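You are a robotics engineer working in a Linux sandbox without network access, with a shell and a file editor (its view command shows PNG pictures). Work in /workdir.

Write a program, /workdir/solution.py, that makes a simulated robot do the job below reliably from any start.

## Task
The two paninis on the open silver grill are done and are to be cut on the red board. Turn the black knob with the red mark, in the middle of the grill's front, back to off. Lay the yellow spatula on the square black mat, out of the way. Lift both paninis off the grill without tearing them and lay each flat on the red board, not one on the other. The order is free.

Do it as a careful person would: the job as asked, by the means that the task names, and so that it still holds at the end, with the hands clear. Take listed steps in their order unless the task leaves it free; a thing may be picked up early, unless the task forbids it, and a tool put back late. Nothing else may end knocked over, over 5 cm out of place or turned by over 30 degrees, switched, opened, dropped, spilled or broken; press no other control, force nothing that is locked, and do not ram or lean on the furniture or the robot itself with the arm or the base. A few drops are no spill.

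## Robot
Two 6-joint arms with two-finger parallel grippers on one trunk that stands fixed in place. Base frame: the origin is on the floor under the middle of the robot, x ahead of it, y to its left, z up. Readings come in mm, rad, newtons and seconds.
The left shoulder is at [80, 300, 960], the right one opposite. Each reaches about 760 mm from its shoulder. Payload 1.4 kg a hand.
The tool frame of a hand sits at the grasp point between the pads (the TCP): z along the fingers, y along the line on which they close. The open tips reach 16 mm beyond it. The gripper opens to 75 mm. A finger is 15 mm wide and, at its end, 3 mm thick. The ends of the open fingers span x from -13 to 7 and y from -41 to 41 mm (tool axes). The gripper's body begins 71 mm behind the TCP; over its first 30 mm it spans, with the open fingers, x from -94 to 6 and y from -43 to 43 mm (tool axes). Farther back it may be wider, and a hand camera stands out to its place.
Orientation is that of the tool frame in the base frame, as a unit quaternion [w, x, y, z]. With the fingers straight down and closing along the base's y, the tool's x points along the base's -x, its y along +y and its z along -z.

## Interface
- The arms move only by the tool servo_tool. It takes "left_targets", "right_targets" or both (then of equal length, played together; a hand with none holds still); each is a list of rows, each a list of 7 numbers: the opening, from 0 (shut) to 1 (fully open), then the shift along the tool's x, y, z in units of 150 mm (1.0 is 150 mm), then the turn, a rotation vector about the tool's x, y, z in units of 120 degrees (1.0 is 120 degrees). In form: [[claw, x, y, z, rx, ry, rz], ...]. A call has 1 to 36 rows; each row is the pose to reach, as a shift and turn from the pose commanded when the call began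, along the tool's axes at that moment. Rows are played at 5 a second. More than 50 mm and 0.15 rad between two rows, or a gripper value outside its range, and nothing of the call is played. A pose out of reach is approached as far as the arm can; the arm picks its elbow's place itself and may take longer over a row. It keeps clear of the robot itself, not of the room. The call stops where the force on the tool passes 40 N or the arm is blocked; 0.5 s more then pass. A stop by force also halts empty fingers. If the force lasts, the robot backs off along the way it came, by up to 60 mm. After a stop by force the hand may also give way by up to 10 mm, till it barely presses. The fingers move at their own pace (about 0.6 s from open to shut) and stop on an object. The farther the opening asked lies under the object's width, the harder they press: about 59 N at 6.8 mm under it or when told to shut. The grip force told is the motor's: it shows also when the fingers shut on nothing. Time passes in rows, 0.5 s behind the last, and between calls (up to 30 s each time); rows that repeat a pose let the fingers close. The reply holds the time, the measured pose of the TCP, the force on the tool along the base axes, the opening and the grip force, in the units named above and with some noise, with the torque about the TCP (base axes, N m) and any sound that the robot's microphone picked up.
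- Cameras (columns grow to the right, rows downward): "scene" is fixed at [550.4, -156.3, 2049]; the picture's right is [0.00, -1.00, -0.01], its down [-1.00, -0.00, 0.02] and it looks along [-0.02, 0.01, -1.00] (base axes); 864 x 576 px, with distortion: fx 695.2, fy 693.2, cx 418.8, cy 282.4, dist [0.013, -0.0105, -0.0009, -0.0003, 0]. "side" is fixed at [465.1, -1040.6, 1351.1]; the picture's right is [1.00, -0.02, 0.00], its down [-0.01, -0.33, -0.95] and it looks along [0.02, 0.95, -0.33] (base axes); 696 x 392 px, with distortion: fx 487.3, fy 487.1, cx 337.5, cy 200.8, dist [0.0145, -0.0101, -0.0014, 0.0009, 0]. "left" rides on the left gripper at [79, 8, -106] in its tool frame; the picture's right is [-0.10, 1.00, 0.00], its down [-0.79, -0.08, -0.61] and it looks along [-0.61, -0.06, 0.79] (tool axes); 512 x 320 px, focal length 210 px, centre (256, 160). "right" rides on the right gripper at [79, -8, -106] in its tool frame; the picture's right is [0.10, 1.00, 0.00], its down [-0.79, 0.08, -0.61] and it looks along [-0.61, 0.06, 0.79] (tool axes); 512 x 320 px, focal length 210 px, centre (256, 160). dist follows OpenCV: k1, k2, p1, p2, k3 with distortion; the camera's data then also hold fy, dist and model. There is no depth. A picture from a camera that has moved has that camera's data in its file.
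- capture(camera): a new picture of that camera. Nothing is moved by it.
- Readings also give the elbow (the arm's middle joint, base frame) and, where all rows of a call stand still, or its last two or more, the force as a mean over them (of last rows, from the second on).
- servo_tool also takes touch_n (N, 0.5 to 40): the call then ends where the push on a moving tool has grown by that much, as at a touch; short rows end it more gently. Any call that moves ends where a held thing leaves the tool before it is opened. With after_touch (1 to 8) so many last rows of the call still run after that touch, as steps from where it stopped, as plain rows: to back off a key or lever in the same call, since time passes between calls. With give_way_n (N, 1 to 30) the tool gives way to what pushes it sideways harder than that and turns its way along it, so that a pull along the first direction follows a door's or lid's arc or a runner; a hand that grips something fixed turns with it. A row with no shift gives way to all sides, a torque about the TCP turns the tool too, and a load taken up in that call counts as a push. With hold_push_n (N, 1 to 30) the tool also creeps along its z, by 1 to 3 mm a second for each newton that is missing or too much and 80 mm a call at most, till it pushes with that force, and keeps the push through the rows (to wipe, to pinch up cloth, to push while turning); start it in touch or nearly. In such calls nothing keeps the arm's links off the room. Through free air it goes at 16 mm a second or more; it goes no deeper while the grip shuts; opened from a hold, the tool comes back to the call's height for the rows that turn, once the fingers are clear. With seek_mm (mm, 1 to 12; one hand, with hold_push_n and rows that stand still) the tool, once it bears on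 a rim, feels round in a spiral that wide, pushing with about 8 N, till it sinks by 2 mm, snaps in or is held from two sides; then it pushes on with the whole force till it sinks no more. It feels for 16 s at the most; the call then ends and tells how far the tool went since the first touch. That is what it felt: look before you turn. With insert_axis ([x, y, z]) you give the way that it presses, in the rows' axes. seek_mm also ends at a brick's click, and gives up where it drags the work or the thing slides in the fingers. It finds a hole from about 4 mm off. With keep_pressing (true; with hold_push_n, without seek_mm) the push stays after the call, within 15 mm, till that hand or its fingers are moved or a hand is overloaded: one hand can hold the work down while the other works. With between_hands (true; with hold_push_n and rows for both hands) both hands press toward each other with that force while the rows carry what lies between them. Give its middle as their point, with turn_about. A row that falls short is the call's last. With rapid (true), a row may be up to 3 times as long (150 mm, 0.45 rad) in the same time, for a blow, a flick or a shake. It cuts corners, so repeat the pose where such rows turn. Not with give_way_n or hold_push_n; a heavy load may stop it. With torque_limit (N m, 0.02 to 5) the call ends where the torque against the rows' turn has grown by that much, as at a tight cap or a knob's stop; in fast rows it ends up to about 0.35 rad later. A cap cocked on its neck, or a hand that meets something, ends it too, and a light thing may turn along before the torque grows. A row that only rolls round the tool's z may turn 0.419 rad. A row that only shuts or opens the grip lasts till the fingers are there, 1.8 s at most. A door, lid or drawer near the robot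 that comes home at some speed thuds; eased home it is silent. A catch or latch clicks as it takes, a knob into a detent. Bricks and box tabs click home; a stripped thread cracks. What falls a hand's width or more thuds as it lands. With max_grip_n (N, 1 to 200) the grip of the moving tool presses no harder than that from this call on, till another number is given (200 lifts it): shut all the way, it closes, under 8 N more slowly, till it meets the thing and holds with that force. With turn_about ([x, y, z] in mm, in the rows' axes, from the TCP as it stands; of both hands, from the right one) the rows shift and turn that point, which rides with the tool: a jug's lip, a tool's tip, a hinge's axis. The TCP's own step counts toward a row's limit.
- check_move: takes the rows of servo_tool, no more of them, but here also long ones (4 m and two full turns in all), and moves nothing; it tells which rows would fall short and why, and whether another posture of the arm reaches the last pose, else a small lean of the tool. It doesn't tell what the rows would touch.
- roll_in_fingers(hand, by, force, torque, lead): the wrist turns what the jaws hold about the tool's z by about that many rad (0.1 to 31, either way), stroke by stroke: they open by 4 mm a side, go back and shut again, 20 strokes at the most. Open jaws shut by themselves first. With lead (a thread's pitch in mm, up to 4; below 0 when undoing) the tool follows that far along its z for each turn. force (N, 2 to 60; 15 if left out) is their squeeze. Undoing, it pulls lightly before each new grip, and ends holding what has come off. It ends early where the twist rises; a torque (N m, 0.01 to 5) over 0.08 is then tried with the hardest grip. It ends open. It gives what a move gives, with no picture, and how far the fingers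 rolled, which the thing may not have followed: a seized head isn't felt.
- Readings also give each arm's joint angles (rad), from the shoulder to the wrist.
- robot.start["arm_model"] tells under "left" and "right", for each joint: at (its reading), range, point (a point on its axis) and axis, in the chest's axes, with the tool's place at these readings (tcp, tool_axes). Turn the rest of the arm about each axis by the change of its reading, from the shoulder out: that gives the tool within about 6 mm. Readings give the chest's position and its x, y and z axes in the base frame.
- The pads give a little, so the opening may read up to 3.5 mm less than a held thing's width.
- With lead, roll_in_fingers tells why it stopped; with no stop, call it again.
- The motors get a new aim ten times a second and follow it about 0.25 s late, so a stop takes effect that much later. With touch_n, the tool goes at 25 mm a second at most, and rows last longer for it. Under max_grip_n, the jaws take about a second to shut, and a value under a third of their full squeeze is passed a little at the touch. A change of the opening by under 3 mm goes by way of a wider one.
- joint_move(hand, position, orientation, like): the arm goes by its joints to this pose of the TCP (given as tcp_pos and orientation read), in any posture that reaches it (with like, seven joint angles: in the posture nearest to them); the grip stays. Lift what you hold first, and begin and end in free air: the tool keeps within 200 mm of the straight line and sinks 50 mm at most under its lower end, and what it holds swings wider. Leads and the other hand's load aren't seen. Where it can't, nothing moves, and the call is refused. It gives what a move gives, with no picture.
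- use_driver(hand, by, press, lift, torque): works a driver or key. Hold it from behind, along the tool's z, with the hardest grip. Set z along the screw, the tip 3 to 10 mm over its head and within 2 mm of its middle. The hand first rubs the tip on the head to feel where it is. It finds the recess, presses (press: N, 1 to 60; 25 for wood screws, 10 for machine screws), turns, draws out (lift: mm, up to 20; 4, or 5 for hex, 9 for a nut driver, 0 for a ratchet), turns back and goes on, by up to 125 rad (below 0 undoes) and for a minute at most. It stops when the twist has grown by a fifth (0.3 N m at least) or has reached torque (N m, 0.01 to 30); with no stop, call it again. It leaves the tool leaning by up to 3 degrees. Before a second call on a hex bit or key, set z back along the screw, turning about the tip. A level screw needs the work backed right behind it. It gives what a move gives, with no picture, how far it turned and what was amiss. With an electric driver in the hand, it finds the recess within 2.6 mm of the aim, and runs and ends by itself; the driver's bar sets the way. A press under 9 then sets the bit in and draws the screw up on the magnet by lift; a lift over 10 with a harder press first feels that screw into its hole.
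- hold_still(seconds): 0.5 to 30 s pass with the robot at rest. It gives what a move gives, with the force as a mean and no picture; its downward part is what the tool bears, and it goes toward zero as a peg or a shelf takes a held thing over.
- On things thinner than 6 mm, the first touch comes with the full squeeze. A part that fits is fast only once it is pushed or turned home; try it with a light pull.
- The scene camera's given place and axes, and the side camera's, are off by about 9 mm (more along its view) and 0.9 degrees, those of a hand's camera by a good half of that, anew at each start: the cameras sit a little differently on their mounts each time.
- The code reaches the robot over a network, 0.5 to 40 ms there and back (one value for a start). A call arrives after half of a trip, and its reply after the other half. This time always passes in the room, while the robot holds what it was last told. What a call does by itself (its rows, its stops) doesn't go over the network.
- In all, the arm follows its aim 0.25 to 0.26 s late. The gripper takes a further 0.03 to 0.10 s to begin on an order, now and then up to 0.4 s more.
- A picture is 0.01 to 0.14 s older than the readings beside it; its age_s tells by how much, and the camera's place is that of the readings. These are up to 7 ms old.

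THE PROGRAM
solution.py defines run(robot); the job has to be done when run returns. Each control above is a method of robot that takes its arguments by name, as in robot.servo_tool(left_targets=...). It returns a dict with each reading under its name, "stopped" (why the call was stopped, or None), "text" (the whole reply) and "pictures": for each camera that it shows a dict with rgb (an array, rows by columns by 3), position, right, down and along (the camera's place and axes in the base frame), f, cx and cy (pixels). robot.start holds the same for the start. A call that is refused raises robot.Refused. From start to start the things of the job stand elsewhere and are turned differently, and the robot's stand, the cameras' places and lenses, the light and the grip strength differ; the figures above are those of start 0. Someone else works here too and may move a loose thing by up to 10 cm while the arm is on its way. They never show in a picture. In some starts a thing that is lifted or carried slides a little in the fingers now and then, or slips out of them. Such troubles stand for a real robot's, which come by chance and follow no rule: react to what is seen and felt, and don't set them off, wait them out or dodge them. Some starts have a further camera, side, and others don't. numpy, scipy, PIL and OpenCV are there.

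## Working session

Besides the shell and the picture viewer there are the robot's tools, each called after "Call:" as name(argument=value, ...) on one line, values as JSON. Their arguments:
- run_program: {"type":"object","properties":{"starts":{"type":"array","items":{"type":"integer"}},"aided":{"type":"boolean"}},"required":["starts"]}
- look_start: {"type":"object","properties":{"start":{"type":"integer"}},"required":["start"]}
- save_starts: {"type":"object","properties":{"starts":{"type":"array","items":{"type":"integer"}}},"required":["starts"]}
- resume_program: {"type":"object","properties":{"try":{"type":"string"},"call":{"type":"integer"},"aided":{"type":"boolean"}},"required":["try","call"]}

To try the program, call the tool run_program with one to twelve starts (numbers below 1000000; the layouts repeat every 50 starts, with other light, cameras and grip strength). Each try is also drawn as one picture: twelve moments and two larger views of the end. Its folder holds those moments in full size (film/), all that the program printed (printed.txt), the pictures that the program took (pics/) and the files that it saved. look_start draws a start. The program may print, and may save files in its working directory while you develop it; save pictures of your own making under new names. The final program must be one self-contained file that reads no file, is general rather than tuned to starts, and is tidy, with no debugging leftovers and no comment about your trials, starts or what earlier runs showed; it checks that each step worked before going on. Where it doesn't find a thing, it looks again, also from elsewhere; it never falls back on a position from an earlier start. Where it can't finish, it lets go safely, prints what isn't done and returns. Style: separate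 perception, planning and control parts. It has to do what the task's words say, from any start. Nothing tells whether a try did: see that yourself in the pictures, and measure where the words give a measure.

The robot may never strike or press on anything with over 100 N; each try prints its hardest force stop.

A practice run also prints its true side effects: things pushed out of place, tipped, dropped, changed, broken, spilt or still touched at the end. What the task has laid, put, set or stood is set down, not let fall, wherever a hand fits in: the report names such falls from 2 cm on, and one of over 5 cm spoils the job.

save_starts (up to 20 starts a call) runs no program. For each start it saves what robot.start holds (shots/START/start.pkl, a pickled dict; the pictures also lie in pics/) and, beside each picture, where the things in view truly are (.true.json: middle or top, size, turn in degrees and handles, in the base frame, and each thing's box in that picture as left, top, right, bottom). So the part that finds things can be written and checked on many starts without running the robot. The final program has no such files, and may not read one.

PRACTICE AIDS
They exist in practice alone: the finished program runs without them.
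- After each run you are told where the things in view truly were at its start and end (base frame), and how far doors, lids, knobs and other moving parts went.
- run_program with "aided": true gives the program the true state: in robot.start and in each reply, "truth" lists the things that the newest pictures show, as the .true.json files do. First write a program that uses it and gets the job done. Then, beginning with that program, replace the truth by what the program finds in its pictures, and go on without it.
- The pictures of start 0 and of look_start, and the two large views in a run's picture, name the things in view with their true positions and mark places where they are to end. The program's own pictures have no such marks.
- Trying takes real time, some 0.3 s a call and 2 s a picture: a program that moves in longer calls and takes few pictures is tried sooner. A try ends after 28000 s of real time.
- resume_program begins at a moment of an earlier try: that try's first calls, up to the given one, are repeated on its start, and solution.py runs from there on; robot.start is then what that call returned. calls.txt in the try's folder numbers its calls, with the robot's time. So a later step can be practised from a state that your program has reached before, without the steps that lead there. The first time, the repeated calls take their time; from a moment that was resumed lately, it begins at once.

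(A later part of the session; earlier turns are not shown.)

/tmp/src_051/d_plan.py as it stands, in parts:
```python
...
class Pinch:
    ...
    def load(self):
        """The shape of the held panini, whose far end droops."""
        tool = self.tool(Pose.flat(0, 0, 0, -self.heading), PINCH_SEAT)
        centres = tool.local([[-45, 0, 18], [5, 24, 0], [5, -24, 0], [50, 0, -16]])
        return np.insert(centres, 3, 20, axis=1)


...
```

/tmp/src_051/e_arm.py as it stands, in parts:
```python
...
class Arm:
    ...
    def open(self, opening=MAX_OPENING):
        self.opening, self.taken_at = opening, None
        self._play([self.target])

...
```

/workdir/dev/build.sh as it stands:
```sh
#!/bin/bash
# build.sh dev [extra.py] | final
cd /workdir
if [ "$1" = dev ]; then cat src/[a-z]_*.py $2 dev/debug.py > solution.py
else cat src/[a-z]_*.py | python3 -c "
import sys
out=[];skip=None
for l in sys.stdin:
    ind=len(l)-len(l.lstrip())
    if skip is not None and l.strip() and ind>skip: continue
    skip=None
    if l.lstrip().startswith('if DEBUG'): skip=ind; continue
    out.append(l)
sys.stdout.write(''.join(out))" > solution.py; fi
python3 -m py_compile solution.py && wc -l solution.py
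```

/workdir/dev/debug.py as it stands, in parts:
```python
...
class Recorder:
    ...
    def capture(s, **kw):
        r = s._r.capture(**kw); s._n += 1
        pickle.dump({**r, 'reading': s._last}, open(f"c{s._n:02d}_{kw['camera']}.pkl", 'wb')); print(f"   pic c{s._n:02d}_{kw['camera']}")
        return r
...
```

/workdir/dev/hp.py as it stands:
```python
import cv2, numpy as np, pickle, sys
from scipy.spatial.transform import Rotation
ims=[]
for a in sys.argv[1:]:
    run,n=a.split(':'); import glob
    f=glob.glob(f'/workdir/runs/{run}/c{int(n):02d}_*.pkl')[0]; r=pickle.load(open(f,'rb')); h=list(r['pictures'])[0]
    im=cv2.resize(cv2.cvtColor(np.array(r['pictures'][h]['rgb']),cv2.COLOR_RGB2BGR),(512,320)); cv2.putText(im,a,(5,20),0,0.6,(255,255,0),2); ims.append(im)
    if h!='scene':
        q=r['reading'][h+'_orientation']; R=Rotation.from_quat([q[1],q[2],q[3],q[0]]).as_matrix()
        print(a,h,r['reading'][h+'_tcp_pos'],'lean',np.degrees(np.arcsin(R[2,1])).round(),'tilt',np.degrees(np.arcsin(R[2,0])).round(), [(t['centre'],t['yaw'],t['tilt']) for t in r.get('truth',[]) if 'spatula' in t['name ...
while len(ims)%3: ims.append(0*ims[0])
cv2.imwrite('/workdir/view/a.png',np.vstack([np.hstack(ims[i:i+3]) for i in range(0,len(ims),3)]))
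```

```bash
cd /workdir; grep -n "PINCH" runs/053_start524/printed.txt; sed -n '/^PINCH/,$p' runs/053_start524/printed.txt | cut -c1-190; cat > /tmp/p.py <<'EOF'

def run(robot):
    r = robot.start
    print(r['time'], r['right_tcp_pos'], r['right_orientation'], r['right_gripper_width'], r['right_grasp_force'], r['right_force'], r['right_moment'])
    for cam in ('right', 'scene'):
        c = robot.capture(camera=cam)
        pickle.dump({**c, 'reading': r}, open(f"c{1 + (cam == 'scene'):02d}_{cam}.pkl", 'wb'))
        print([(t['centre'], t.get('yaw'), t.get('tilt')) for t in c.get('truth', []) if t['name'] == 'panini'])
EOF
dev/build.sh dev /tmp/p.py
```

```text
64:PINCH Pinch(hand='right', heading=0, tilt=45, offset=-1.9387430095551323) [ 619.8 -453.4 1004. ] -35.09321969082804
94:PINCH Pinch(hand='right', heading=15, tilt=55, offset=7.156198305305658) [ 617.2 -587.7 1004. ] -56.10482082824214
PINCH Pinch(hand='right', heading=0, tilt=45, offset=-1.9387430095551323) [ 619.8 -453.4 1004. ] -35.09321969082804
88.4 r travel n11 p[ 545 -405 1045] e[-0.2 -1.6 -4.5] 0.9d F[12 -2  4] M[ 7 16  9] w74.9 g0.2 A550,-180,915  
   pic c14_right
   panini share 0.86 [-7.5  1.6 -0.5] farther -6.5 [0.1 0.9 5.4]
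89.5 r move n2 p[ 546 -407 1021] e[ 0.4 -0.1 -2.6] 0.5d F[ 9 -1  3] M[ 4 13  0] w74.9 g0.1   
90.3 r settle n1 p[ 546 -407 1021] e[-0.1  0.1 -2. ] 0.5d F[5 0 2] M[ 2  0 -4] w74.9 g0.0   
   pic c15_right
91.4 r move n3 p[ 555 -413 1029] e[-2.3  2.5  5.8] 0.9d F[-7  0 -2] M[ 0 -1 -1] w74.9 g0.1   
92.1 r settle n1 p[ 557 -416 1020] e[-0.2 -0.6 -3.2] 0.3d F[-5  2 -3] M[-1 -4 -3] w74.9 g0.0   
93.0 r settle n1 p[ 558 -416 1025] e[ 1.4 -0.6  1.8] 0.3d F[2 0 2] M[ 9  7 -4] w74.9 g0.1   
94.7 r move n6 p[ 589 -435 1026] e[1.3 1.3 3. ] 0.3d F[-8  1 -3] M[  0 -10  -2] w74.9 g0.6 P624,-463,1024  
95.4 r settle n1 p[ 589 -436 1026] e[1.5 0.4 2.6] 0.4d F[3 1 2] M[ 0  6 -4] w74.9 g0.2   
   pic c16_right
97.6 r shut n2 p[ 590 -438 1026] e[ 2.3 -1.1  2.6] 0.6d F[0 1 2] M[ 0  0 -8] w56.9 g4.9 P625,-464,1024  
98.5 r shut n2 p[ 590 -438 1026] e[ 2.3 -1.6  2.7] 0.6d F[2 1 2] M[ 1  3 -3] w50.4 g7.3   
100.6 r move n8 p[ 570 -426 1062] e[ -5.3   1.5 -10.8] 2.4d F[-11   1  -8] M[ 3 -5  6] w44.6 g7.6 P603,-454,1048  
   pic c17_right
105.9 r travel n20 p[ 562 -136  987] e[-4.7  0.3 -5.1] 2.3d F[6 4 2] M[ 0 17  3] w40.3 g8.1 P597,-156,970  
   pic c18_scene
   hover [-0.  0.  0.] [ 0. -0.  0.]
107.1 r settle n1 p[ 566 -137  982] e[-0.6 -0.7 -9.5] 0.9d F[9 4 2] M[ 2 21  7] w40.3 g8.2 P602,-158,966  
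107.8 r settle n1 p[ 566 -136  989] e[-0.   0.2 -2.5] 0.2d F[-3 -4 -4] M[11  5  4] w40.3 g8.2 P602,-158,974  
   pic c19_right
110.2 r move n9 p[ 571 -135  945] e[ 4.6  1.3 10.8] 2.3d F[5 3 2] M[-2 10  7] w40.7 g8.0 P608,-158,942  
   pic c20_right
111.5 r open n1 p[ 571 -135  944] e[ 4.6  0.9 10.6] 2.2d F[ 1  0 -1] M[-2  1  1] w74.5 g0.0 P609,-159,941  
113.0 r move n5 p[ 538 -116 1013] e[ 6.1 -0.1  5.4] 2.0d F[ 0 -1 -2] M[ 4 -3  9] w74.5 g0.1   
116.8 r travel n16 p[ 271 -502 1059] e[ 1.4 -1.8 -0.6] 0.7d F[ 3 -2  3] M[-9  0 -9] w74.5 g0.0   
   pic c21_scene
SCENE G [ 641 -514 1004]-0 B [ 549 -178  921]-0 M [490 257 916]12 S [493 257 916]150 18 [('[ 617 -588 1004]-56', -345), ('[ 613 -157  921]-37', 63)]
PINCH Pinch(hand='right', heading=15, tilt=55, offset=7.156198305305658) [ 617.2 -587.7 1004. ] -56.10482082824214
121.6 r travel n11 p[ 551 -524 1051] e[-2.9 -0.9  2.6] 0.4d F[ 3 -1  2] M[ 7 13  1] w74.5 g0.1 A550,-180,915  
   pic c22_right
   panini share 0.84 [-4.7  9.2 -1.7] farther -8.6 [ 1.1  1.5 -2.3]
122.7 r move n2 p[ 556 -522 1028] e[-2.1 -1.3  7. ] 0.5d F[ 4 -3  4] M[ 9 15 11] w74.5 g0.0   
123.4 r settle n1 p[ 557 -520 1021] e[-1.   0.6  0.2] 0.3d F[ 0 -1  1] M[3 6 5] w74.5 g0.1   
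   pic c23_right
124.6 r move n3 p[ 561 -524 1015] e[-7.3  5.8 -5.9] 1.8d F[-8  3  0] M[ -3  -1 -11] w74.5 g0.3   
125.5 r settle n1 p[ 575 -532 1020] e[ 6.1 -1.5 -0.7] 0.9d F[5 0 2] M[  7  10 -11] w74.5 g0.1 K-0.4 P618,-590,1024  
126.2 r settle n1 p[ 574 -532 1019] e[ 5.2 -1.6 -1.6] 0.6d F[ 5 -2  2] M[ 1 -2 -3] w74.5 g0.0 P617,-590,1024  
127.9 r move n6 p[ 598 -556 1024] e[ 1.7 -1.3  3. ] 1.0d F[-13   5  -4] M[ -6 -11  -7] w74.5 g0.6 P639,-598,1024  
128.7 r settle n1 p[ 598 -555 1023] e[ 1.2 -0.6  2.2] 0.5d F[-7  4 -2] M[-6 -9 -6] w74.5 g0.1   
   pic c24_right
131.5 r shut n2 p[ 597 -555 1023] e[ 1.1 -0.7  2.6] 0.4d F[-1  1  0] M[ 0 10 -4] w50.0 g5.4 K-0.3 P640,-598,1024  
132.4 r open n1 p[ 597 -555 1023] e[ 1.1 -0.6  2.3] 0.4d F[-1  1  0] M[-3  1  1] w74.9 g0.1 P641,-598,1024  
133.3 r move n2 p[ 604 -561 1019] e[-0.4  0.5  0.3] 0.2d F[-9  3 -4] M[ 0 -4 -3] w74.9 g0.1 P643,-599,1024  
   pic c25_right
136.1 r shut n2 p[ 604 -562 1020] e[-0.1 -0.7  0.6] 0.5d F[-6  3  0] M[-7 -2  1] w56.2 g5.6 K-0.2 P644,-600,1024  
137.0 r shut n2 p[ 604 -562 1020] e[ 0.  -0.7  0.7] 0.5d F[-5  3  1] M[-4 -1 -5] w49.7 g7.7   
139.2 r move n8 p[ 590 -550 1044] e[ -3.2   1.2 -25. ] 3.6d F[-2  0 -4] M[ 2 -1  4] w45.4 g7.9 P627,-591,1037  
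   pic c26_right
145.8 r travel n28 p[ 425 -167  981] e[ -6.2   0.8 -10.3] 3.0d F[3 1 1] M[ 5 20  7] w42.8 g7.6 P469,-195,967  
   pic c27_scene
   hover [-0.1  0.1  0. ] [0. 0. 0.]
146.9 r settle n1 p[ 431 -167  991] e[ 0.1  0.8 -0.6] 0.5d F[3 2 0] M[ 8 21  3] w42.8 g8.2 P476,-194,978  
   pic c28_right
149.4 r move n10 p[ 435 -166  940] e[ 3.7  1.7 11.1] 2.6d F[0 1 2] M[-2  7  3] w42.8 g7.4 P482,-195,943  
   pic c29_right
150.4 r open n1 p[ 435 -167  940] e[ 3.9  1.3 11.3] 2.6d F[-1 -1  2] M[ 4 18  2] w74.9 g0.2 P482,-195,941  
151.9 r move n5 p[ 402 -150 1006] e[ 5.5 -1.9  2.9] 1.9d F[ 1 -1 -3] M[ 8 -2  4] w74.9 g0.0   
154.9 r travel n12 p[ 269 -499 1057] e[-1.1  0.6 -3.4] 0.5d F[-1  2 -3] M[ -9   2 -11] w74.9 g0.0   
   pic c30_scene
SCENE G [ 641 -515 1004]-0 B [ 549 -178  921]-0 M [490 257 916]12 S [493 257 916]150 18 [('[ 613 -158  921]-37', 22), ('[ 484 -192  921]-37', 21)]
                                                                                                                                                                                              
1666 solution.py
```

Call:
resume_program(try="052_start524", call=82, aided=true)

```text
start 524: the program ran to its end; ended at 132 s after 2 calls; force stops 0; side effects: panini is still touched; picture: runs/054_start524/film.png
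truly, at the start (base frame, mm): function dial middle [512.0, -518.0, 957.0], turned to 80.5 degrees (shut 0.0, open 80.0); high heat spatula middle [550.0, -181.0, 936.0], turned -90.0 degrees; table mat top [482.0, 249.0, 916.0], turned 12.0 degrees; panini middle [620.0, -457.0, 1024.0]; board top [550.0, -180.0, 921.0], turned 0.0 degrees; panini middle [616.0, -590.0, 1024.0]; table mat middle [482.0, 249.0, 913.0], turned 12.0 degrees; heat dial middle [512.0, -590.0, 956.0], turned to 216.0 degrees (shut 0.0, open 216.0); dinner plate middle [550.0, 600.0, 922.0], turned -90.0 degrees; top right drawer unit drawer middle [542.0, -590.0, 778.0], slid to 0.0 (shut 0.0, open 475.0); panini grill middle [650.0, -520.0, 974.0], turned -90.0 degrees; left cabinet drawer middle [542.0, 555.0, 778.0], slid to 0.0 (shut 0.0, open 475.0); plastic board middle [550.0, -180.0, 915.0], turned 0.0 degrees
truly, at the end (base frame, mm): function dial middle [512.0, -518.0, 957.0], turned to -0.5 degrees (shut 0.0, open 80.0); high heat spatula middle [490.0, 255.0, 932.0], turned -31.0 degrees; table mat top [489.0, 256.0, 916.0], turned 13.0 degrees; panini middle [603.0, -158.0, 941.0]; board top [550.0, -180.0, 921.0], turned 0.0 degrees; panini middle [619.0, -591.0, 1024.0]; panini grill middle [650.0, -520.0, 974.0], turned -90.0 degrees; heat dial middle [512.0, -590.0, 956.0], turned to 216.0 degrees (shut 0.0, open 216.0); top right drawer unit drawer middle [542.0, -590.0, 778.0], slid to 0.0 (shut 0.0, open 475.0); upper grill plate middle [818.0, -520.0, 1140.0], turned to 2.0 degrees (shut 0.0, open 21.0); grill lid middle [841.0, -520.0, 1204.0], turned to 90.0 degrees (shut 0.0, open 90.0); dinner plate middle [550.0, 600.0, 922.0], turned -90.0 degrees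; table mat middle [489.0, 256.0, 913.0], turned 13.0 degrees; plastic board middle [550.0, -180.0, 915.0], turned 0.0 degrees; left cabinet drawer middle [542.0, 555.0, 778.0], slid to 0.0 (shut 0.0, open 475.0); second right drawer unit drawer middle [542.0, -590.0, 635.0], slid to 0.0 (shut 0.0, open 475.0)
truly, parts that move: function dial turns from 0 (shut) to 80 (open) degrees: 80.5 at the start, -0.6 to 80.5 on the way, -0.5 at the end; heat dial turns from 0 (shut) to 216 (open) degrees: 216 at the start, 216 to 216 on the way, 216 at the end; top right drawer unit drawer slides from 0 (shut) to 475 (open) mm: 0 at the start, 0 to 0 on the way, 0 at the end; left cabinet drawer slides from 0 (shut) to 475 (open) mm: 0 at the start, 0 to 0 on the way, 0 at the end; second right drawer unit drawer slides from 0 (shut) to 475 (open) mm: 0 at the start, 0 to 0 on the way, 0 at the end; upper grill plate turns from 0 (shut) to 21 (open) degrees: 2.6 at the start, 2 to 2.6 on the way, 2 at the end; grill lid turns from 0 (shut) to 90 (open) degrees: 90 at the start, 90 to 90 on the way, 90 at the end; middle cabinet drawer slides from 0 (shut) to 475 (open) mm: 0 at the start, 0 to 0 on the way, 0 at the end
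```

Call:
resume_program(try="052_start524", call=83, aided=true)

```text
start 524: the program ran to its end; ended at 134 s after 2 calls; force stops 0; side effects: panini is still touched; picture: runs/055_start524/film.png
truly, at the start (base frame, mm): function dial middle [512.0, -518.0, 957.0], turned to 80.5 degrees (shut 0.0, open 80.0); high heat spatula middle [550.0, -181.0, 936.0], turned -90.0 degrees; table mat top [482.0, 249.0, 916.0], turned 12.0 degrees; panini middle [620.0, -457.0, 1024.0]; board top [550.0, -180.0, 921.0], turned 0.0 degrees; panini middle [616.0, -590.0, 1024.0]; table mat middle [482.0, 249.0, 913.0], turned 12.0 degrees; heat dial middle [512.0, -590.0, 956.0], turned to 216.0 degrees (shut 0.0, open 216.0); dinner plate middle [550.0, 600.0, 922.0], turned -90.0 degrees; top right drawer unit drawer middle [542.0, -590.0, 778.0], slid to 0.0 (shut 0.0, open 475.0); panini grill middle [650.0, -520.0, 974.0], turned -90.0 degrees; left cabinet drawer middle [542.0, 555.0, 778.0], slid to 0.0 (shut 0.0, open 475.0); plastic board middle [550.0, -180.0, 915.0], turned 0.0 degrees
truly, at the end (base frame, mm): function dial middle [512.0, -518.0, 957.0], turned to -0.5 degrees (shut 0.0, open 80.0); high heat spatula middle [490.0, 255.0, 932.0], turned -31.0 degrees; table mat top [489.0, 256.0, 916.0], turned 13.0 degrees; panini middle [603.0, -158.0, 941.0]; board top [550.0, -180.0, 921.0], turned 0.0 degrees; panini middle [651.0, -602.0, 1024.0]; panini grill middle [650.0, -520.0, 974.0], turned -90.0 degrees; heat dial middle [512.0, -590.0, 956.0], turned to 216.0 degrees (shut 0.0, open 216.0); upper grill plate middle [819.0, -520.0, 1140.0], turned to 1.9 degrees (shut 0.0, open 21.0); top right drawer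 unit drawer middle [542.0, -590.0, 778.0], slid to 0.0 (shut 0.0, open 475.0); grill lid middle [841.0, -520.0, 1204.0], turned to 90.0 degrees (shut 0.0, open 90.0); dinner plate middle [550.0, 600.0, 922.0], turned -90.0 degrees; table mat middle [489.0, 256.0, 913.0], turned 13.0 degrees; left cabinet drawer middle [542.0, 555.0, 778.0], slid to 0.0 (shut 0.0, open 475.0); second right drawer unit drawer middle [542.0, -590.0, 635.0], slid to 0.0 (shut 0.0, open 475.0); plastic board middle [550.0, -180.0, 915.0], turned 0.0 degrees
truly, parts that move: function dial turns from 0 (shut) to 80 (open) degrees: 80.5 at the start, -0.5 to 80.5 on the way, -0.5 at the end; heat dial turns from 0 (shut) to 216 (open) degrees: 216 at the start, 216 to 216 on the way, 216 at the end; top right drawer unit drawer slides from 0 (shut) to 475 (open) mm: 0 at the start, 0 to 0 on the way, 0 at the end; left cabinet drawer slides from 0 (shut) to 475 (open) mm: 0 at the start, 0 to 0 on the way, 0 at the end; upper grill plate turns from 0 (shut) to 21 (open) degrees: 2 at the start, 1.9 to 2 on the way, 1.9 at the end; grill lid turns from 0 (shut) to 90 (open) degrees: 90 at the start, 90 to 90 on the way, 90 at the end; second right drawer unit drawer slides from 0 (shut) to 475 (open) mm: 0 at the start, 0 to 0 on the way, 0 at the end
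```

Call:
resume_program(try="052_start524", call=88, aided=true)

```text
start 524: the program ran to its end; ended at 139 s after 2 calls; force stops 0; side effects: none; picture: runs/056_start524/film.png
truly, at the start (base frame, mm): function dial middle [512.0, -518.0, 957.0], turned to 80.5 degrees (shut 0.0, open 80.0); high heat spatula middle [550.0, -181.0, 936.0], turned -90.0 degrees; table mat top [482.0, 249.0, 916.0], turned 12.0 degrees; panini middle [620.0, -457.0, 1024.0]; board top [550.0, -180.0, 921.0], turned 0.0 degrees; panini middle [616.0, -590.0, 1024.0]; table mat middle [482.0, 249.0, 913.0], turned 12.0 degrees; heat dial middle [512.0, -590.0, 956.0], turned to 216.0 degrees (shut 0.0, open 216.0); dinner plate middle [550.0, 600.0, 922.0], turned -90.0 degrees; top right drawer unit drawer middle [542.0, -590.0, 778.0], slid to 0.0 (shut 0.0, open 475.0); panini grill middle [650.0, -520.0, 974.0], turned -90.0 degrees; left cabinet drawer middle [542.0, 555.0, 778.0], slid to 0.0 (shut 0.0, open 475.0); plastic board middle [550.0, -180.0, 915.0], turned 0.0 degrees
truly, at the end (base frame, mm): function dial middle [512.0, -518.0, 957.0], turned to -0.4 degrees (shut 0.0, open 80.0); high heat spatula middle [490.0, 255.0, 932.0], turned -31.0 degrees; table mat top [489.0, 256.0, 916.0], turned 13.0 degrees; panini middle [603.0, -158.0, 941.0]; board top [550.0, -180.0, 921.0], turned 0.0 degrees; panini middle [669.0, -611.0, 1024.0]; panini grill middle [650.0, -520.0, 974.0], turned -90.0 degrees; heat dial middle [512.0, -590.0, 956.0], turned to 216.0 degrees (shut 0.0, open 216.0); upper grill plate middle [819.0, -520.0, 1140.0], turned to 1.8 degrees (shut 0.0, open 21.0); top right drawer unit drawer middle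 [542.0, -590.0, 778.0], slid to 0.0 (shut 0.0, open 475.0); grill lid middle [841.0, -520.0, 1204.0], turned to 90.0 degrees (shut 0.0, open 90.0); dinner plate middle [550.0, 600.0, 922.0], turned -90.0 degrees; table mat middle [489.0, 256.0, 913.0], turned 13.0 degrees; left cabinet drawer middle [542.0, 555.0, 778.0], slid to 0.0 (shut 0.0, open 475.0); plastic board middle [550.0, -180.0, 915.0], turned 0.0 degrees; second right drawer unit drawer middle [542.0, -590.0, 635.0], slid to 0.0 (shut 0.0, open 475.0)
truly, parts that move: function dial turns from 0 (shut) to 80 (open) degrees: 80.5 at the start, -0.5 to 80.5 on the way, -0.4 at the end; heat dial turns from 0 (shut) to 216 (open) degrees: 216 at the start, 216 to 216 on the way, 216 at the end; top right drawer unit drawer slides from 0 (shut) to 475 (open) mm: 0 at the start, 0 to 0 on the way, 0 at the end; left cabinet drawer slides from 0 (shut) to 475 (open) mm: 0 at the start, 0 to 0 on the way, 0 at the end; upper grill plate turns from 0 (shut) to 21 (open) degrees: 2 at the start, 1.8 to 2 on the way, 1.8 at the end; grill lid turns from 0 (shut) to 90 (open) degrees: 90 at the start, 90 to 90 on the way, 90 at the end; second right drawer unit drawer slides from 0 (shut) to 475 (open) mm: 0 at the start, 0 to 0 on the way, 0 at the end
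```

```bash
cd /workdir; cat runs/054*/printed.txt runs/055*/printed.txt runs/056*/printed.txt | cut -c1-200; python3 dev/hp.py '054*:1' '055*:1' '056*:1' '053*:22' '053*:23' '053*:24' '053*:25' '053*:15' '053*:16' >/dev/null
```

```text
132.3 [577.6, -539.8, 1019.6] [0.449, 0.317, 0.819, -0.165] 74.9 0.1 [-5.0, 2.0, -0.3] [0.04, 0.16, -0.06]
   pic c01_right
[([603.0, -158.0, 941.0], None, None), ([619.0, -591.0, 1024.0], None, None)]
   pic c02_scene
[([603.0, -158.0, 941.0], None, None), ([619.0, -591.0, 1024.0], None, None)]
                                                                                                                                                                                                        
   pic c01_right
[([603.0, -158.0, 941.0], None, None), ([651.0, -602.0, 1024.0], None, None)]
   pic c02_scene
[([603.0, -158.0, 941.0], None, None), ([651.0, -602.0, 1024.0], None, None)]
                                                                                                                                                                                                        
   pic c01_right
[([603.0, -158.0, 941.0], None, None), ([669.0, -611.0, 1024.0], None, None)]
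   pic c02_scene
[([603.0, -158.0, 941.0], None, None), ([669.0, -611.0, 1024.0], None, None)]
                                                                                                                                                                                                        
```

View /workdir/view/a.png

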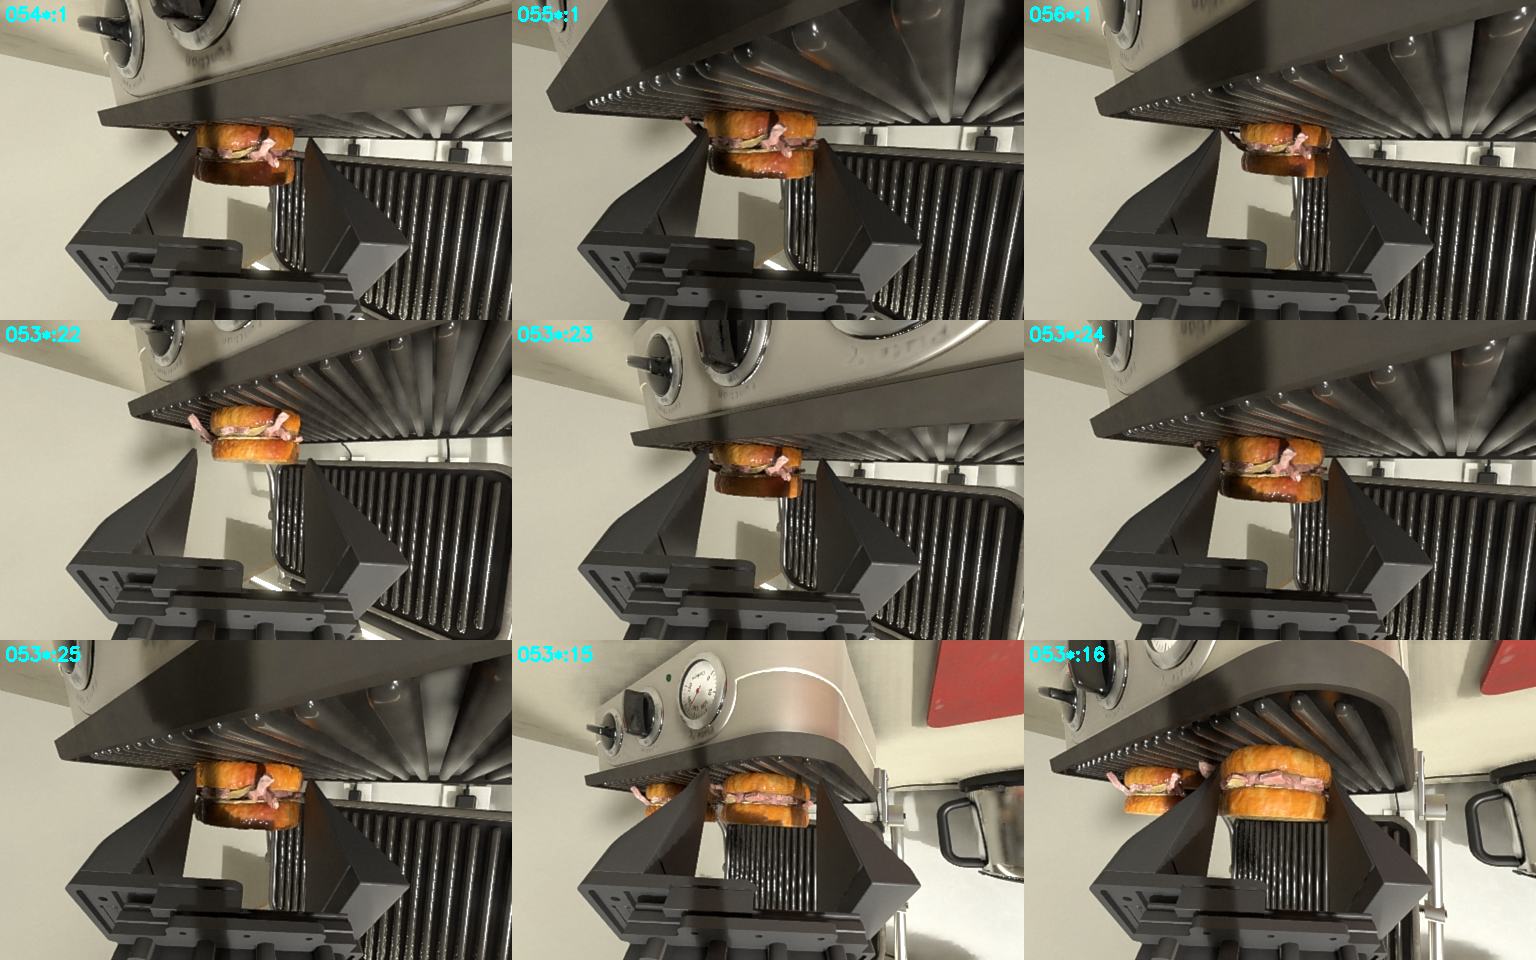

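```bash
cd /workdir; for r in 054 055 056; do head -1 runs/$r*/printed.txt | cut -c1-200; done; python3 - <<'EOF'
import pickle,glob,numpy as np
from scipy.spatial.transform import Rotation
for r in ('054','055','056'):
    d=pickle.load(open(glob.glob(f'/workdir/runs/{r}*/c01_right.pkl')[0],'rb'))
    q=d['reading']['right_orientation']; R=Rotation.from_quat([q[1],q[2],q[3],q[0]]).as_matrix()
    print(np.degrees(np.arctan2(R[1,2],R[0,2])), np.degrees(np.arccos(-R[2,2])), [t for t in d['truth'] if t['name']=='panini'][-1])
EOF
python3 - <<'EOF'
import cv2,glob,pickle,numpy as np
ims=[]
for r in ('054','055','056'):
    d=pickle.load(open(glob.glob(f'/workdir/runs/{r}*/c02_scene.pkl')[0],'rb'))
    im=cv2.cvtColor(np.array(d['pictures']['scene']['rgb']),cv2.COLOR_RGB2BGR)
    ims.append(cv2.resize(im[150:310,640:800],None,fx=3,fy=3,interpolation=cv2.INTER_CUBIC))
cv2.imwrite('/workdir/view/a.png',np.hstack(ims))
EOF
```

```text
132.3 [577.6, -539.8, 1019.6] [0.449, 0.317, 0.819, -0.165] 74.9 0.1 [-5.0, 2.0, -0.3] [0.04, 0.16, -0.06]
134.0 [612.0, -564.2, 1026.5] [0.465, 0.314, 0.811, -0.163] 74.9 0.1 [-7.5, 3.4, -2.1] [-0.06, -0.03, -0.06]
138.8 [597.0, -556.1, 1024.3] [0.432, 0.31, 0.831, -0.163] 74.9 0.1 [12.5, -4.9, 4.8] [0.01, 0.16, -0.01]
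-41.3368340522935 57.15400728622161 {'name': 'panini', 'centre': [619.0, -591.0, 1024.0], 'corners': [[674.0, -623.0, 1037.0], [601.0, -526.0, 1010.0], [559.0, -562.0, 1011.0], [632.0, -657.0, 1037.0]], 'top_z': 1044.0}
-40.48270778461857 59.07070368889099 {'name': 'panini', 'centre': [651.0, -602.0, 1024.0], 'corners': [[710.0, -626.0, 1037.0], [625.0, -540.0, 1010.0], [588.0, -581.0, 1011.0], [673.0, -666.0, 1037.0]], 'top_z': 1044.0}
-41.12998907262724 55.001727474913785 {'name': 'panini', 'centre': [669.0, -611.0, 1024.0], 'corners': [[728.0, -634.0, 1037.0], [641.0, -550.0, 1010.0], [606.0, -592.0, 1011.0], [692.0, -675.0, 1037.0]], 'top_z': 1044.0}
```

View /workdir/view/a.png

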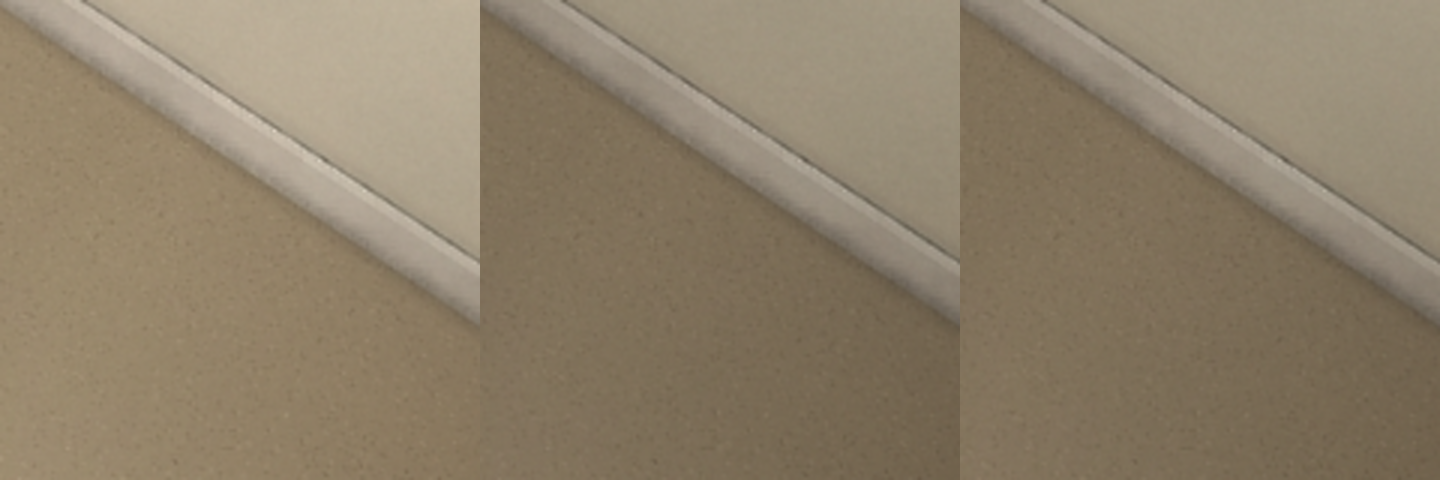

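```bash
cd /workdir; cat > dev/t46.py <<'EOF'
import glob,re,numpy as np
rows=[]
for f in sorted(glob.glob('/workdir/runs/0[2-5]*/printed.txt')):
    run=f.split('/')[-2]
    if int(run[:3])<27: continue
    L=open(f).read().split('\n')
    for i,l in enumerate(L):
        if not l.startswith('PINCH'): continue
        m=re.search(r"heading=(-?\d+), tilt=(\d+), offset=(\S+)\) \[(.*)\] (\S+)",l)
        if not m: continue
        h=np.radians(float(m[1])+float(m[5])); d=np.array([np.cos(h),np.sin(h)]); n=np.array([-d[1],d[0]])
        seq=[];P=[]
        for k in L[i+1:]:
            if k.startswith(('SCENE','PINCH')): break
            q=re.match(r"\S+ [rl] (\w+) n(\d+) p\[(.*?)\] e\[(.*?)\].* w(\S+) g",k)
            if not q: continue
            e=np.array(q[4].split(),float)
            if q[1]=='travel' and seq: break
            if q[1]=='travel': continue
            seq.append((q[1],e[:2]@d,e[:2]@n,e[2],float(q[5])))
        s=''
        for a,al,la,z,w in seq:
            s+= {'move':f" m{al:.0f}",'settle':f"/{al:.0f}",'shut':f" [{w:.0f}]",'open':' o'}.get(a,' '+a)
        print(run[:3],run[9:],m[1],m[2],s)
EOF
python3 dev/t46.py > /tmp/pinch.txt; wc -l /tmp/pinch.txt; cut -c1-3 /tmp/pinch.txt | uniq -c | tr '\n' ' '; echo; grep " o " /tmp/pinch.txt | cut -c1-150 | tail -50
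```

```text
49 /tmp/pinch.txt
     16 033      15 036      16 038       2 053 
033 163 10 55  m-1/-0 m-2/0 m0 [56] o m0 [58] [52] m-5
033 187 0 45  m-0 m-2/0 m-1 [54] o m-0 [60] [54] m-2
033 187 10 55  m-1/-0/-0 m-1/1 m-1 [51] o m0 [58] [51] m-3
033 188 0 45  m-0/-1 m-1/-0 m-2 [54] o m-1 [60] [52] m-4
033 188 10 55  m-0/-0 m-4/1 m1 [54] o m2 [57] [52] m-4
033 213 5 45  m-3/0/1 m1/0 m-1 [51] o m-1 [55] [48] m-2
033 213 15 55  m-2/0 m0/0 m-1 [56] o m1 [60] [54] m-4
033 238 0 45  m1/-1/-1 m-2/0 m-1 [54] o m-1 [54] [48] m-3
033 257 0 45  m-0/-0/-1 m-1/0 m-1 [56] o m-1/0 [60] [54] m-2
033 257 10 55  m1/1/-0 m-4/1 m-0 [53] o m-1 [57] [51] m-3
036 334 0 45  m2/-1 m-4/0 m0 [53] o m-0 [56] [51] m-3
036 334 10 55  m-1/0 m-3/-1/0 m2/1 [42] o m1 [54] o m-2/-1 [55] [48] m-3
036 335 0 45  m1/0 m-2/0 m-1 [56] o m-1 [59] [53] m-3
036 336 10 55  o m2
036 336 10 55  o m2
036 336 10 55  o m2
036 336 10 55  o m2
036 336 10 55  o m1
036 336 10 55  o m1
036 336 10 55  o m1
036 336 10 55  o m2
038 300 15 55  m-1/0 m-0/-0/-1 m-1 [53] o m-1 [58] [51] m-4
038 319 0 45  m-2/0/1 m-1/1 m-1 [56] o m-0 [57] [52] m-3
038 319 10 55  m-1/0/0 m0/1 m-2 [51] o m-2 [58] [51] m-2
038 334 0 45  m0/-0 m-4/0 m1 [51] o m2/1 [58] [51] m-3
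038 334 10 55  m-1/1/1 m-4/-1/-1 m-36 m1/-0 m-4/2 [54] o m1 [56] [51] m-4
038 335 0 45  m0/0 m-2/-0 m-1 [56] o m-1 [58] [58] [51] m-3
038 336 0 45  m-1/1/1 m-1/1 m-1 [55] o m-1 [57] [52] m-0
038 337 10 55  m-1/0 m-2/1 m1 [52] o m0 [55] [49] m-0
038 338 0 45  m-0/-0/-0 m-2/1 m-1 [53] o m1 [60] [51] m-1
038 339 0 45  m-0/-0 m-0/-0 m-2 [54] o m-2/1 [60] [53] m-1
053 524 15 55  m-1/-1 m-9/6/5 m2/1 [50] o m-1 [56] [50] m-3
```

```bash
cd /workdir; sed -i 's/if int(run\[:3\])<27: continue/if int(run[:3])<20: continue/' dev/t46.py; python3 dev/t46.py > /tmp/pinch.txt; cut -c1-3 /tmp/pinch.txt | uniq -c | tr '\n' ' '; echo; grep -v " o " /tmp/pinch.txt | cut -c1-120 | tail -22; ls runs | cut -c1-3 | uniq -c | tr '\n' ' '; python3 - <<'EOF'
import glob,re
# timing pattern of final-build runs: number of calls between the panini's hand picture and the next scene picture
import collections
C=collections.Counter()
for f in sorted(glob.glob('/workdir/runs/0[345]*/calls.txt')):
    d=f.rsplit('/',1)[0]
    if glob.glob(d+'/c01*'): continue
    L=[l.split() for l in open(f) if l[0].isdigit()]
    caps=[i for i,l in enumerate(L) if l[3]=='capture']
    print(d[-12:], [b-a-1 for a,b in zip(caps,caps[1:])][-7:], end=' | ')
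EOF
```

```text
     24 020      26 023      24 025      16 033      15 036      16 038       2 053 
025 21 0 45  m2 m-1/-0 m-2 [58] [50] m-2
025 39 10 55  m-0/-0 m-1/0 m-1 [58] [51] m-4
025 69 0 45  m-3/1 m2/1 m-2 [56] [49] m-2
025 69 10 55  m-0/0 m-2/1 m-0 [56] [51] m-1
025 71 0 45  m3/1/0 m-3/-1/0 m-0 [56] [50] m-2
033 106 0 45  m0 m-1/0 m-1 [58] [51] m-4
033 106 10 55  m-0/-1 m-3/2/1 m-1 [57] [52] m-3
033 163 0 45  m1/-0 m-2/0 m-1 [57] [50] m-5
033 169 0 45  m-3/-0 m1/1 m-1 [58] [48] m-1
033 169 10 55  m-2/2/2 m-1/0 m-1 [57] [50] m-3
033 238 10 55  m-1/-1 m-8/4/5 m3/1 [57] [49] m-4
036 330 0 45  m1/1 m-4/-0 m0 [58] [50] m-4
036 330 15 55  m1/-0 m-2/0/1 m-1 [56] [50] m-2
036 335 15 55  m-1/-0 m-1/-0 m-1 [58] [51] m-2
036 336 0 45  m-1/1 m-1/-1 m-1 [56] [49] m-1
038 300 0 45  m0/-0/1 m-1/-0 m-1 [57] [50] m-2
038 335 15 55  m-0/-1 m-2/0 m-0 [57] [50] m-3
038 336 10 55  m-3/0 m1/1 m1 [57] [50] m1
038 337 0 45  m-0/-0 m-1/0 m-1 [58] [49] m-2
038 338 10 55  m0/-1/-1 m-0/0 m-1 [58] [51] m-3
038 339 10 55  m-0/1 m-2/0 m0 [59] [52] m-4
053 524 0 45  m0/-0 m-3/0/1 m0/1 [57] [50] m-5
      1 003       1 004       1 005       1 006       2 007       4 008       6 009       8 010      12 011       1 012       1 013       1 014       6 015      10 016       6 017       2 018       2 019      12 020       8 023       3 024      12 025      12 026       8 033      12 034      12 035       4 036       1 037       8 038      12 039      12 040       1 042       1 043      10 044      10 045       1 046       1 047       1 048       1 049       1 050       1 051      12 052       1 053       1 054       1 055       1 056 034_start302 [5, 1, 9, 6, 1, 12, 5] | 034_start308 [4, 1, 13, 6, 1, 13, 5] | 034_start310 [5, 1, 12, 5, 1, 19, 5] | 034_start311 [5, 1, 12, 5, 1, 12, 5] | 034_start314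 [5, 1, 12, 6, 1, 12, 5] | 034_start316 [6, 1, 9, 6, 1, 10, 5] | 034_start318 [5, 1, 8, 6, 1, 12, 5] | 034_start320 [5, 1, 11, 6, 1, 14, 5] | 034_start321 [5, 1, 11, 6, 1, 12, 5] | 034_start322 [5, 1, 11, 5, 1, 12, 5] | 034_start323 [4, 1, 13, 6, 1, 12, 5] | 034_start324 [5, 1, 12, 6, 1, 14, 5] | 035_start325 [4, 1, 12, 6, 1, 15, 5] | 035_start326 [5, 1, 9, 5, 1, 13, 5] | 035_start327 [5, 1, 11, 6, 1, 11, 5] | 035_start328 [5, 1, 11, 6, 1, 11, 5] | 035_start329 [5, 1, 9, 6, 1, 13, 5] | 035_start330 [5, 1, 9, 6, 1, 18, 5] | 035_start331 [5, 1, 9, 6, 1, 12, 5] | 035_start332 [4, 1, 10, 6, 1, 10, 5] | 035_start333 [5, 1, 12, 6, 1, 9, 5] | 035_start334 [1, 10, 1, 10, 1, 22, 5] | 035_start335 [5, 1, 10, 6, 1, 11, 5] | 035_start336 [3, 1, 3, 1, 3, 1, 3] | 037_start334 [1, 13, 5, 1, 7, 0, 0] | 039_start351 [5, 1, 9, 6, 1, 9, 5] | 039_start353 [5, 1, 11, 6, 1, 14, 6] | 039_start354 [6, 1, 10, 5, 0, 1, 2] | 039_start355 [4, 1, 13, 5, 1, 9, 5] | 039_start356 [6, 1, 9, 5, 1, 14, 5] | 039_start357 [5, 1, 8, 6, 1, 9, 5] | 039_start359 [5, 1, 10, 6, 1, 13, 6] | 039_start362 [4, 1, 11, 6, 1, 12, 5] | 039_start363 [5, 1, 13, 6, 1, 12, 5] | 039_start365 [5, 1, 13, 6, 1, 9, 5] | 039_start367 [4, 1, 11, 6, 1, 9, 5] | 039_start380 [5, 1, 8, 6, 1, 9, 5] | 040_start405 [6, 1, 10, 6, 1, 13, 5] | 040_start409 [6, 1, 11, 6, 1, 13, 5] | 040_start413 [6, 1, 13, 6, 1, 12, 6] | 040_start415 [5, 1, 13, 5, 1, 11, 5] | 040_start421 [5, 1, 8, 6, 1, 12, 6] | 040_start425 [4, 1, 12, 6, 1, 14, 5] | 040_start427 [5, 1, 10, 6, 1, 15, 5] | 040_start430 [5, 1, 11, 6, 1, 13, 6] | 040_start432 [0, 1, 12, 6, 1, 13, 5] | 040_start434 [5, 1, 13, 6, 1, 11, 6] | 040_start436 [5, 1, 9, 6, 1, 9, 5] | 040_start438 [5, 1, 11, 6, 1, 11, 5] | 052_start500 [5, 1, 9, 6, 1, 13, 5] | 052_start503 [5, 1, 9, 6, 1, 12, 5] | 052_start506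 [6, 1, 13, 6, 1, 13, 5] | 052_start509 [4, 1, 9, 6, 1, 13, 5] | 052_start512 [4, 1, 9, 6, 1, 12, 5] | 052_start515 [4, 1, 13, 6, 1, 9, 5] | 052_start518 [5, 1, 10, 6, 1, 13, 5] | 052_start521 [5, 1, 9, 6, 1, 12, 5] | 052_start524 [0, 0, 0, 0, 0, 0, 0] | 052_start527 [5, 1, 8, 6, 1, 12, 5] | 052_start530 [5, 1, 12, 6, 1, 11, 5] | 052_start533 [5, 1, 9, 6, 1, 9, 5] | 
```

```bash
cd /workdir; cat > dev/t47.py <<'EOF'
import glob,re,numpy as np
np.set_printoptions(precision=2,suppress=True,linewidth=200)
D=[]
for f in sorted(glob.glob('/workdir/runs/0[2-5]*/printed.txt')):
    run=f.split('/')[-2]
    if int(run[:3])<23: continue
    L=open(f).read().split('\n')
    for i,l in enumerate(L):
        if not l.startswith('PINCH'): continue
        m=re.search(r"heading=(-?\d+), tilt=(\d+), offset=(\S+)\) \[(.*)\] (\S+)",l)
        if not m: continue
        h=np.radians(float(m[1])+float(m[5])); B=np.array([[np.cos(h),np.sin(h),0],[-np.sin(h),np.cos(h),0],[0,0,1]])
        seq=[]
        for k in L[i+1:]:
            if k.startswith(('SCENE','PINCH')): break
            q=re.match(r"\S+ [rl] (\w+) n(\d+) p\[(.*?)\] e\[(.*?)\].* w(\S+) g",k)
            if not q: continue
            if q[1]=='travel': seq=[]; continue
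            if q[1]=='shut': break
            seq.append((q[1],B@np.array(q[4].split(),float)))
        trim=np.zeros(3); moves=0; last=None; m2=None
        for a,e in seq:
            if a=='settle': trim=trim-np.clip(last,-12,12)
            if a=='move':
                moves+=1
                if moves==2: m2=trim-e
                if moves==3: D.append((run,trim,last,e,m2)); break
            last=e
T,La,E,M2=(np.array([d[k] for d in D]) for k in (1,2,3,4))
ok=E[:,0]>-12
T,La,E,M2=T[ok],La[ok],E[ok],M2[ok]; N=T-E
print(len(T))
for ax in range(3):
    print('axis',ax,'needed mean/sd',N[:,ax].mean().round(1),N[:,ax].std().round(1),'range',N[:,ax].min().round(1),N[:,ax].max().round(1),'trim range',T[:,ax].min().round(1),T[:,ax].max().round(1),'err mean/sd/max',E[:,ax].mean().round(1),E[:,ax].std().round(1),np.abs(E[:,ax]).max().round(1))
    X=np.column_stack([T[:,ax],La[:,ax],np.ones(len(T))]); c=np.linalg.lstsq(X,N[:,ax],rcond=None)[0]; r=N[:,ax]-X@c; print('   fit',c,r.std().round(1),np.abs(r).max().round(1))
EOF
python3 dev/t47.py
```

```text
86
axis 0 needed mean/sd 2.5 0.7 range 0.3 4.3 trim range -0.6 5.3 err mean/sd/max -0.7 1.1 2.9
   fit [ 0.27 -0.19  2.1 ] 0.7 1.8
axis 1 needed mean/sd -0.9 1.0 range -4.3 1.8 trim range -2.5 2.1 err mean/sd/max -0.0 1.2 3.2
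   fit [ 0.31 -0.11 -0.62] 0.9 3.1
axis 2 needed mean/sd -3.2 1.0 range -4.7 1.5 trim range -5.6 0.0 err mean/sd/max 0.5 1.1 3.0
   fit [ 0.5  -0.31 -1.88] 0.8 3.0
```

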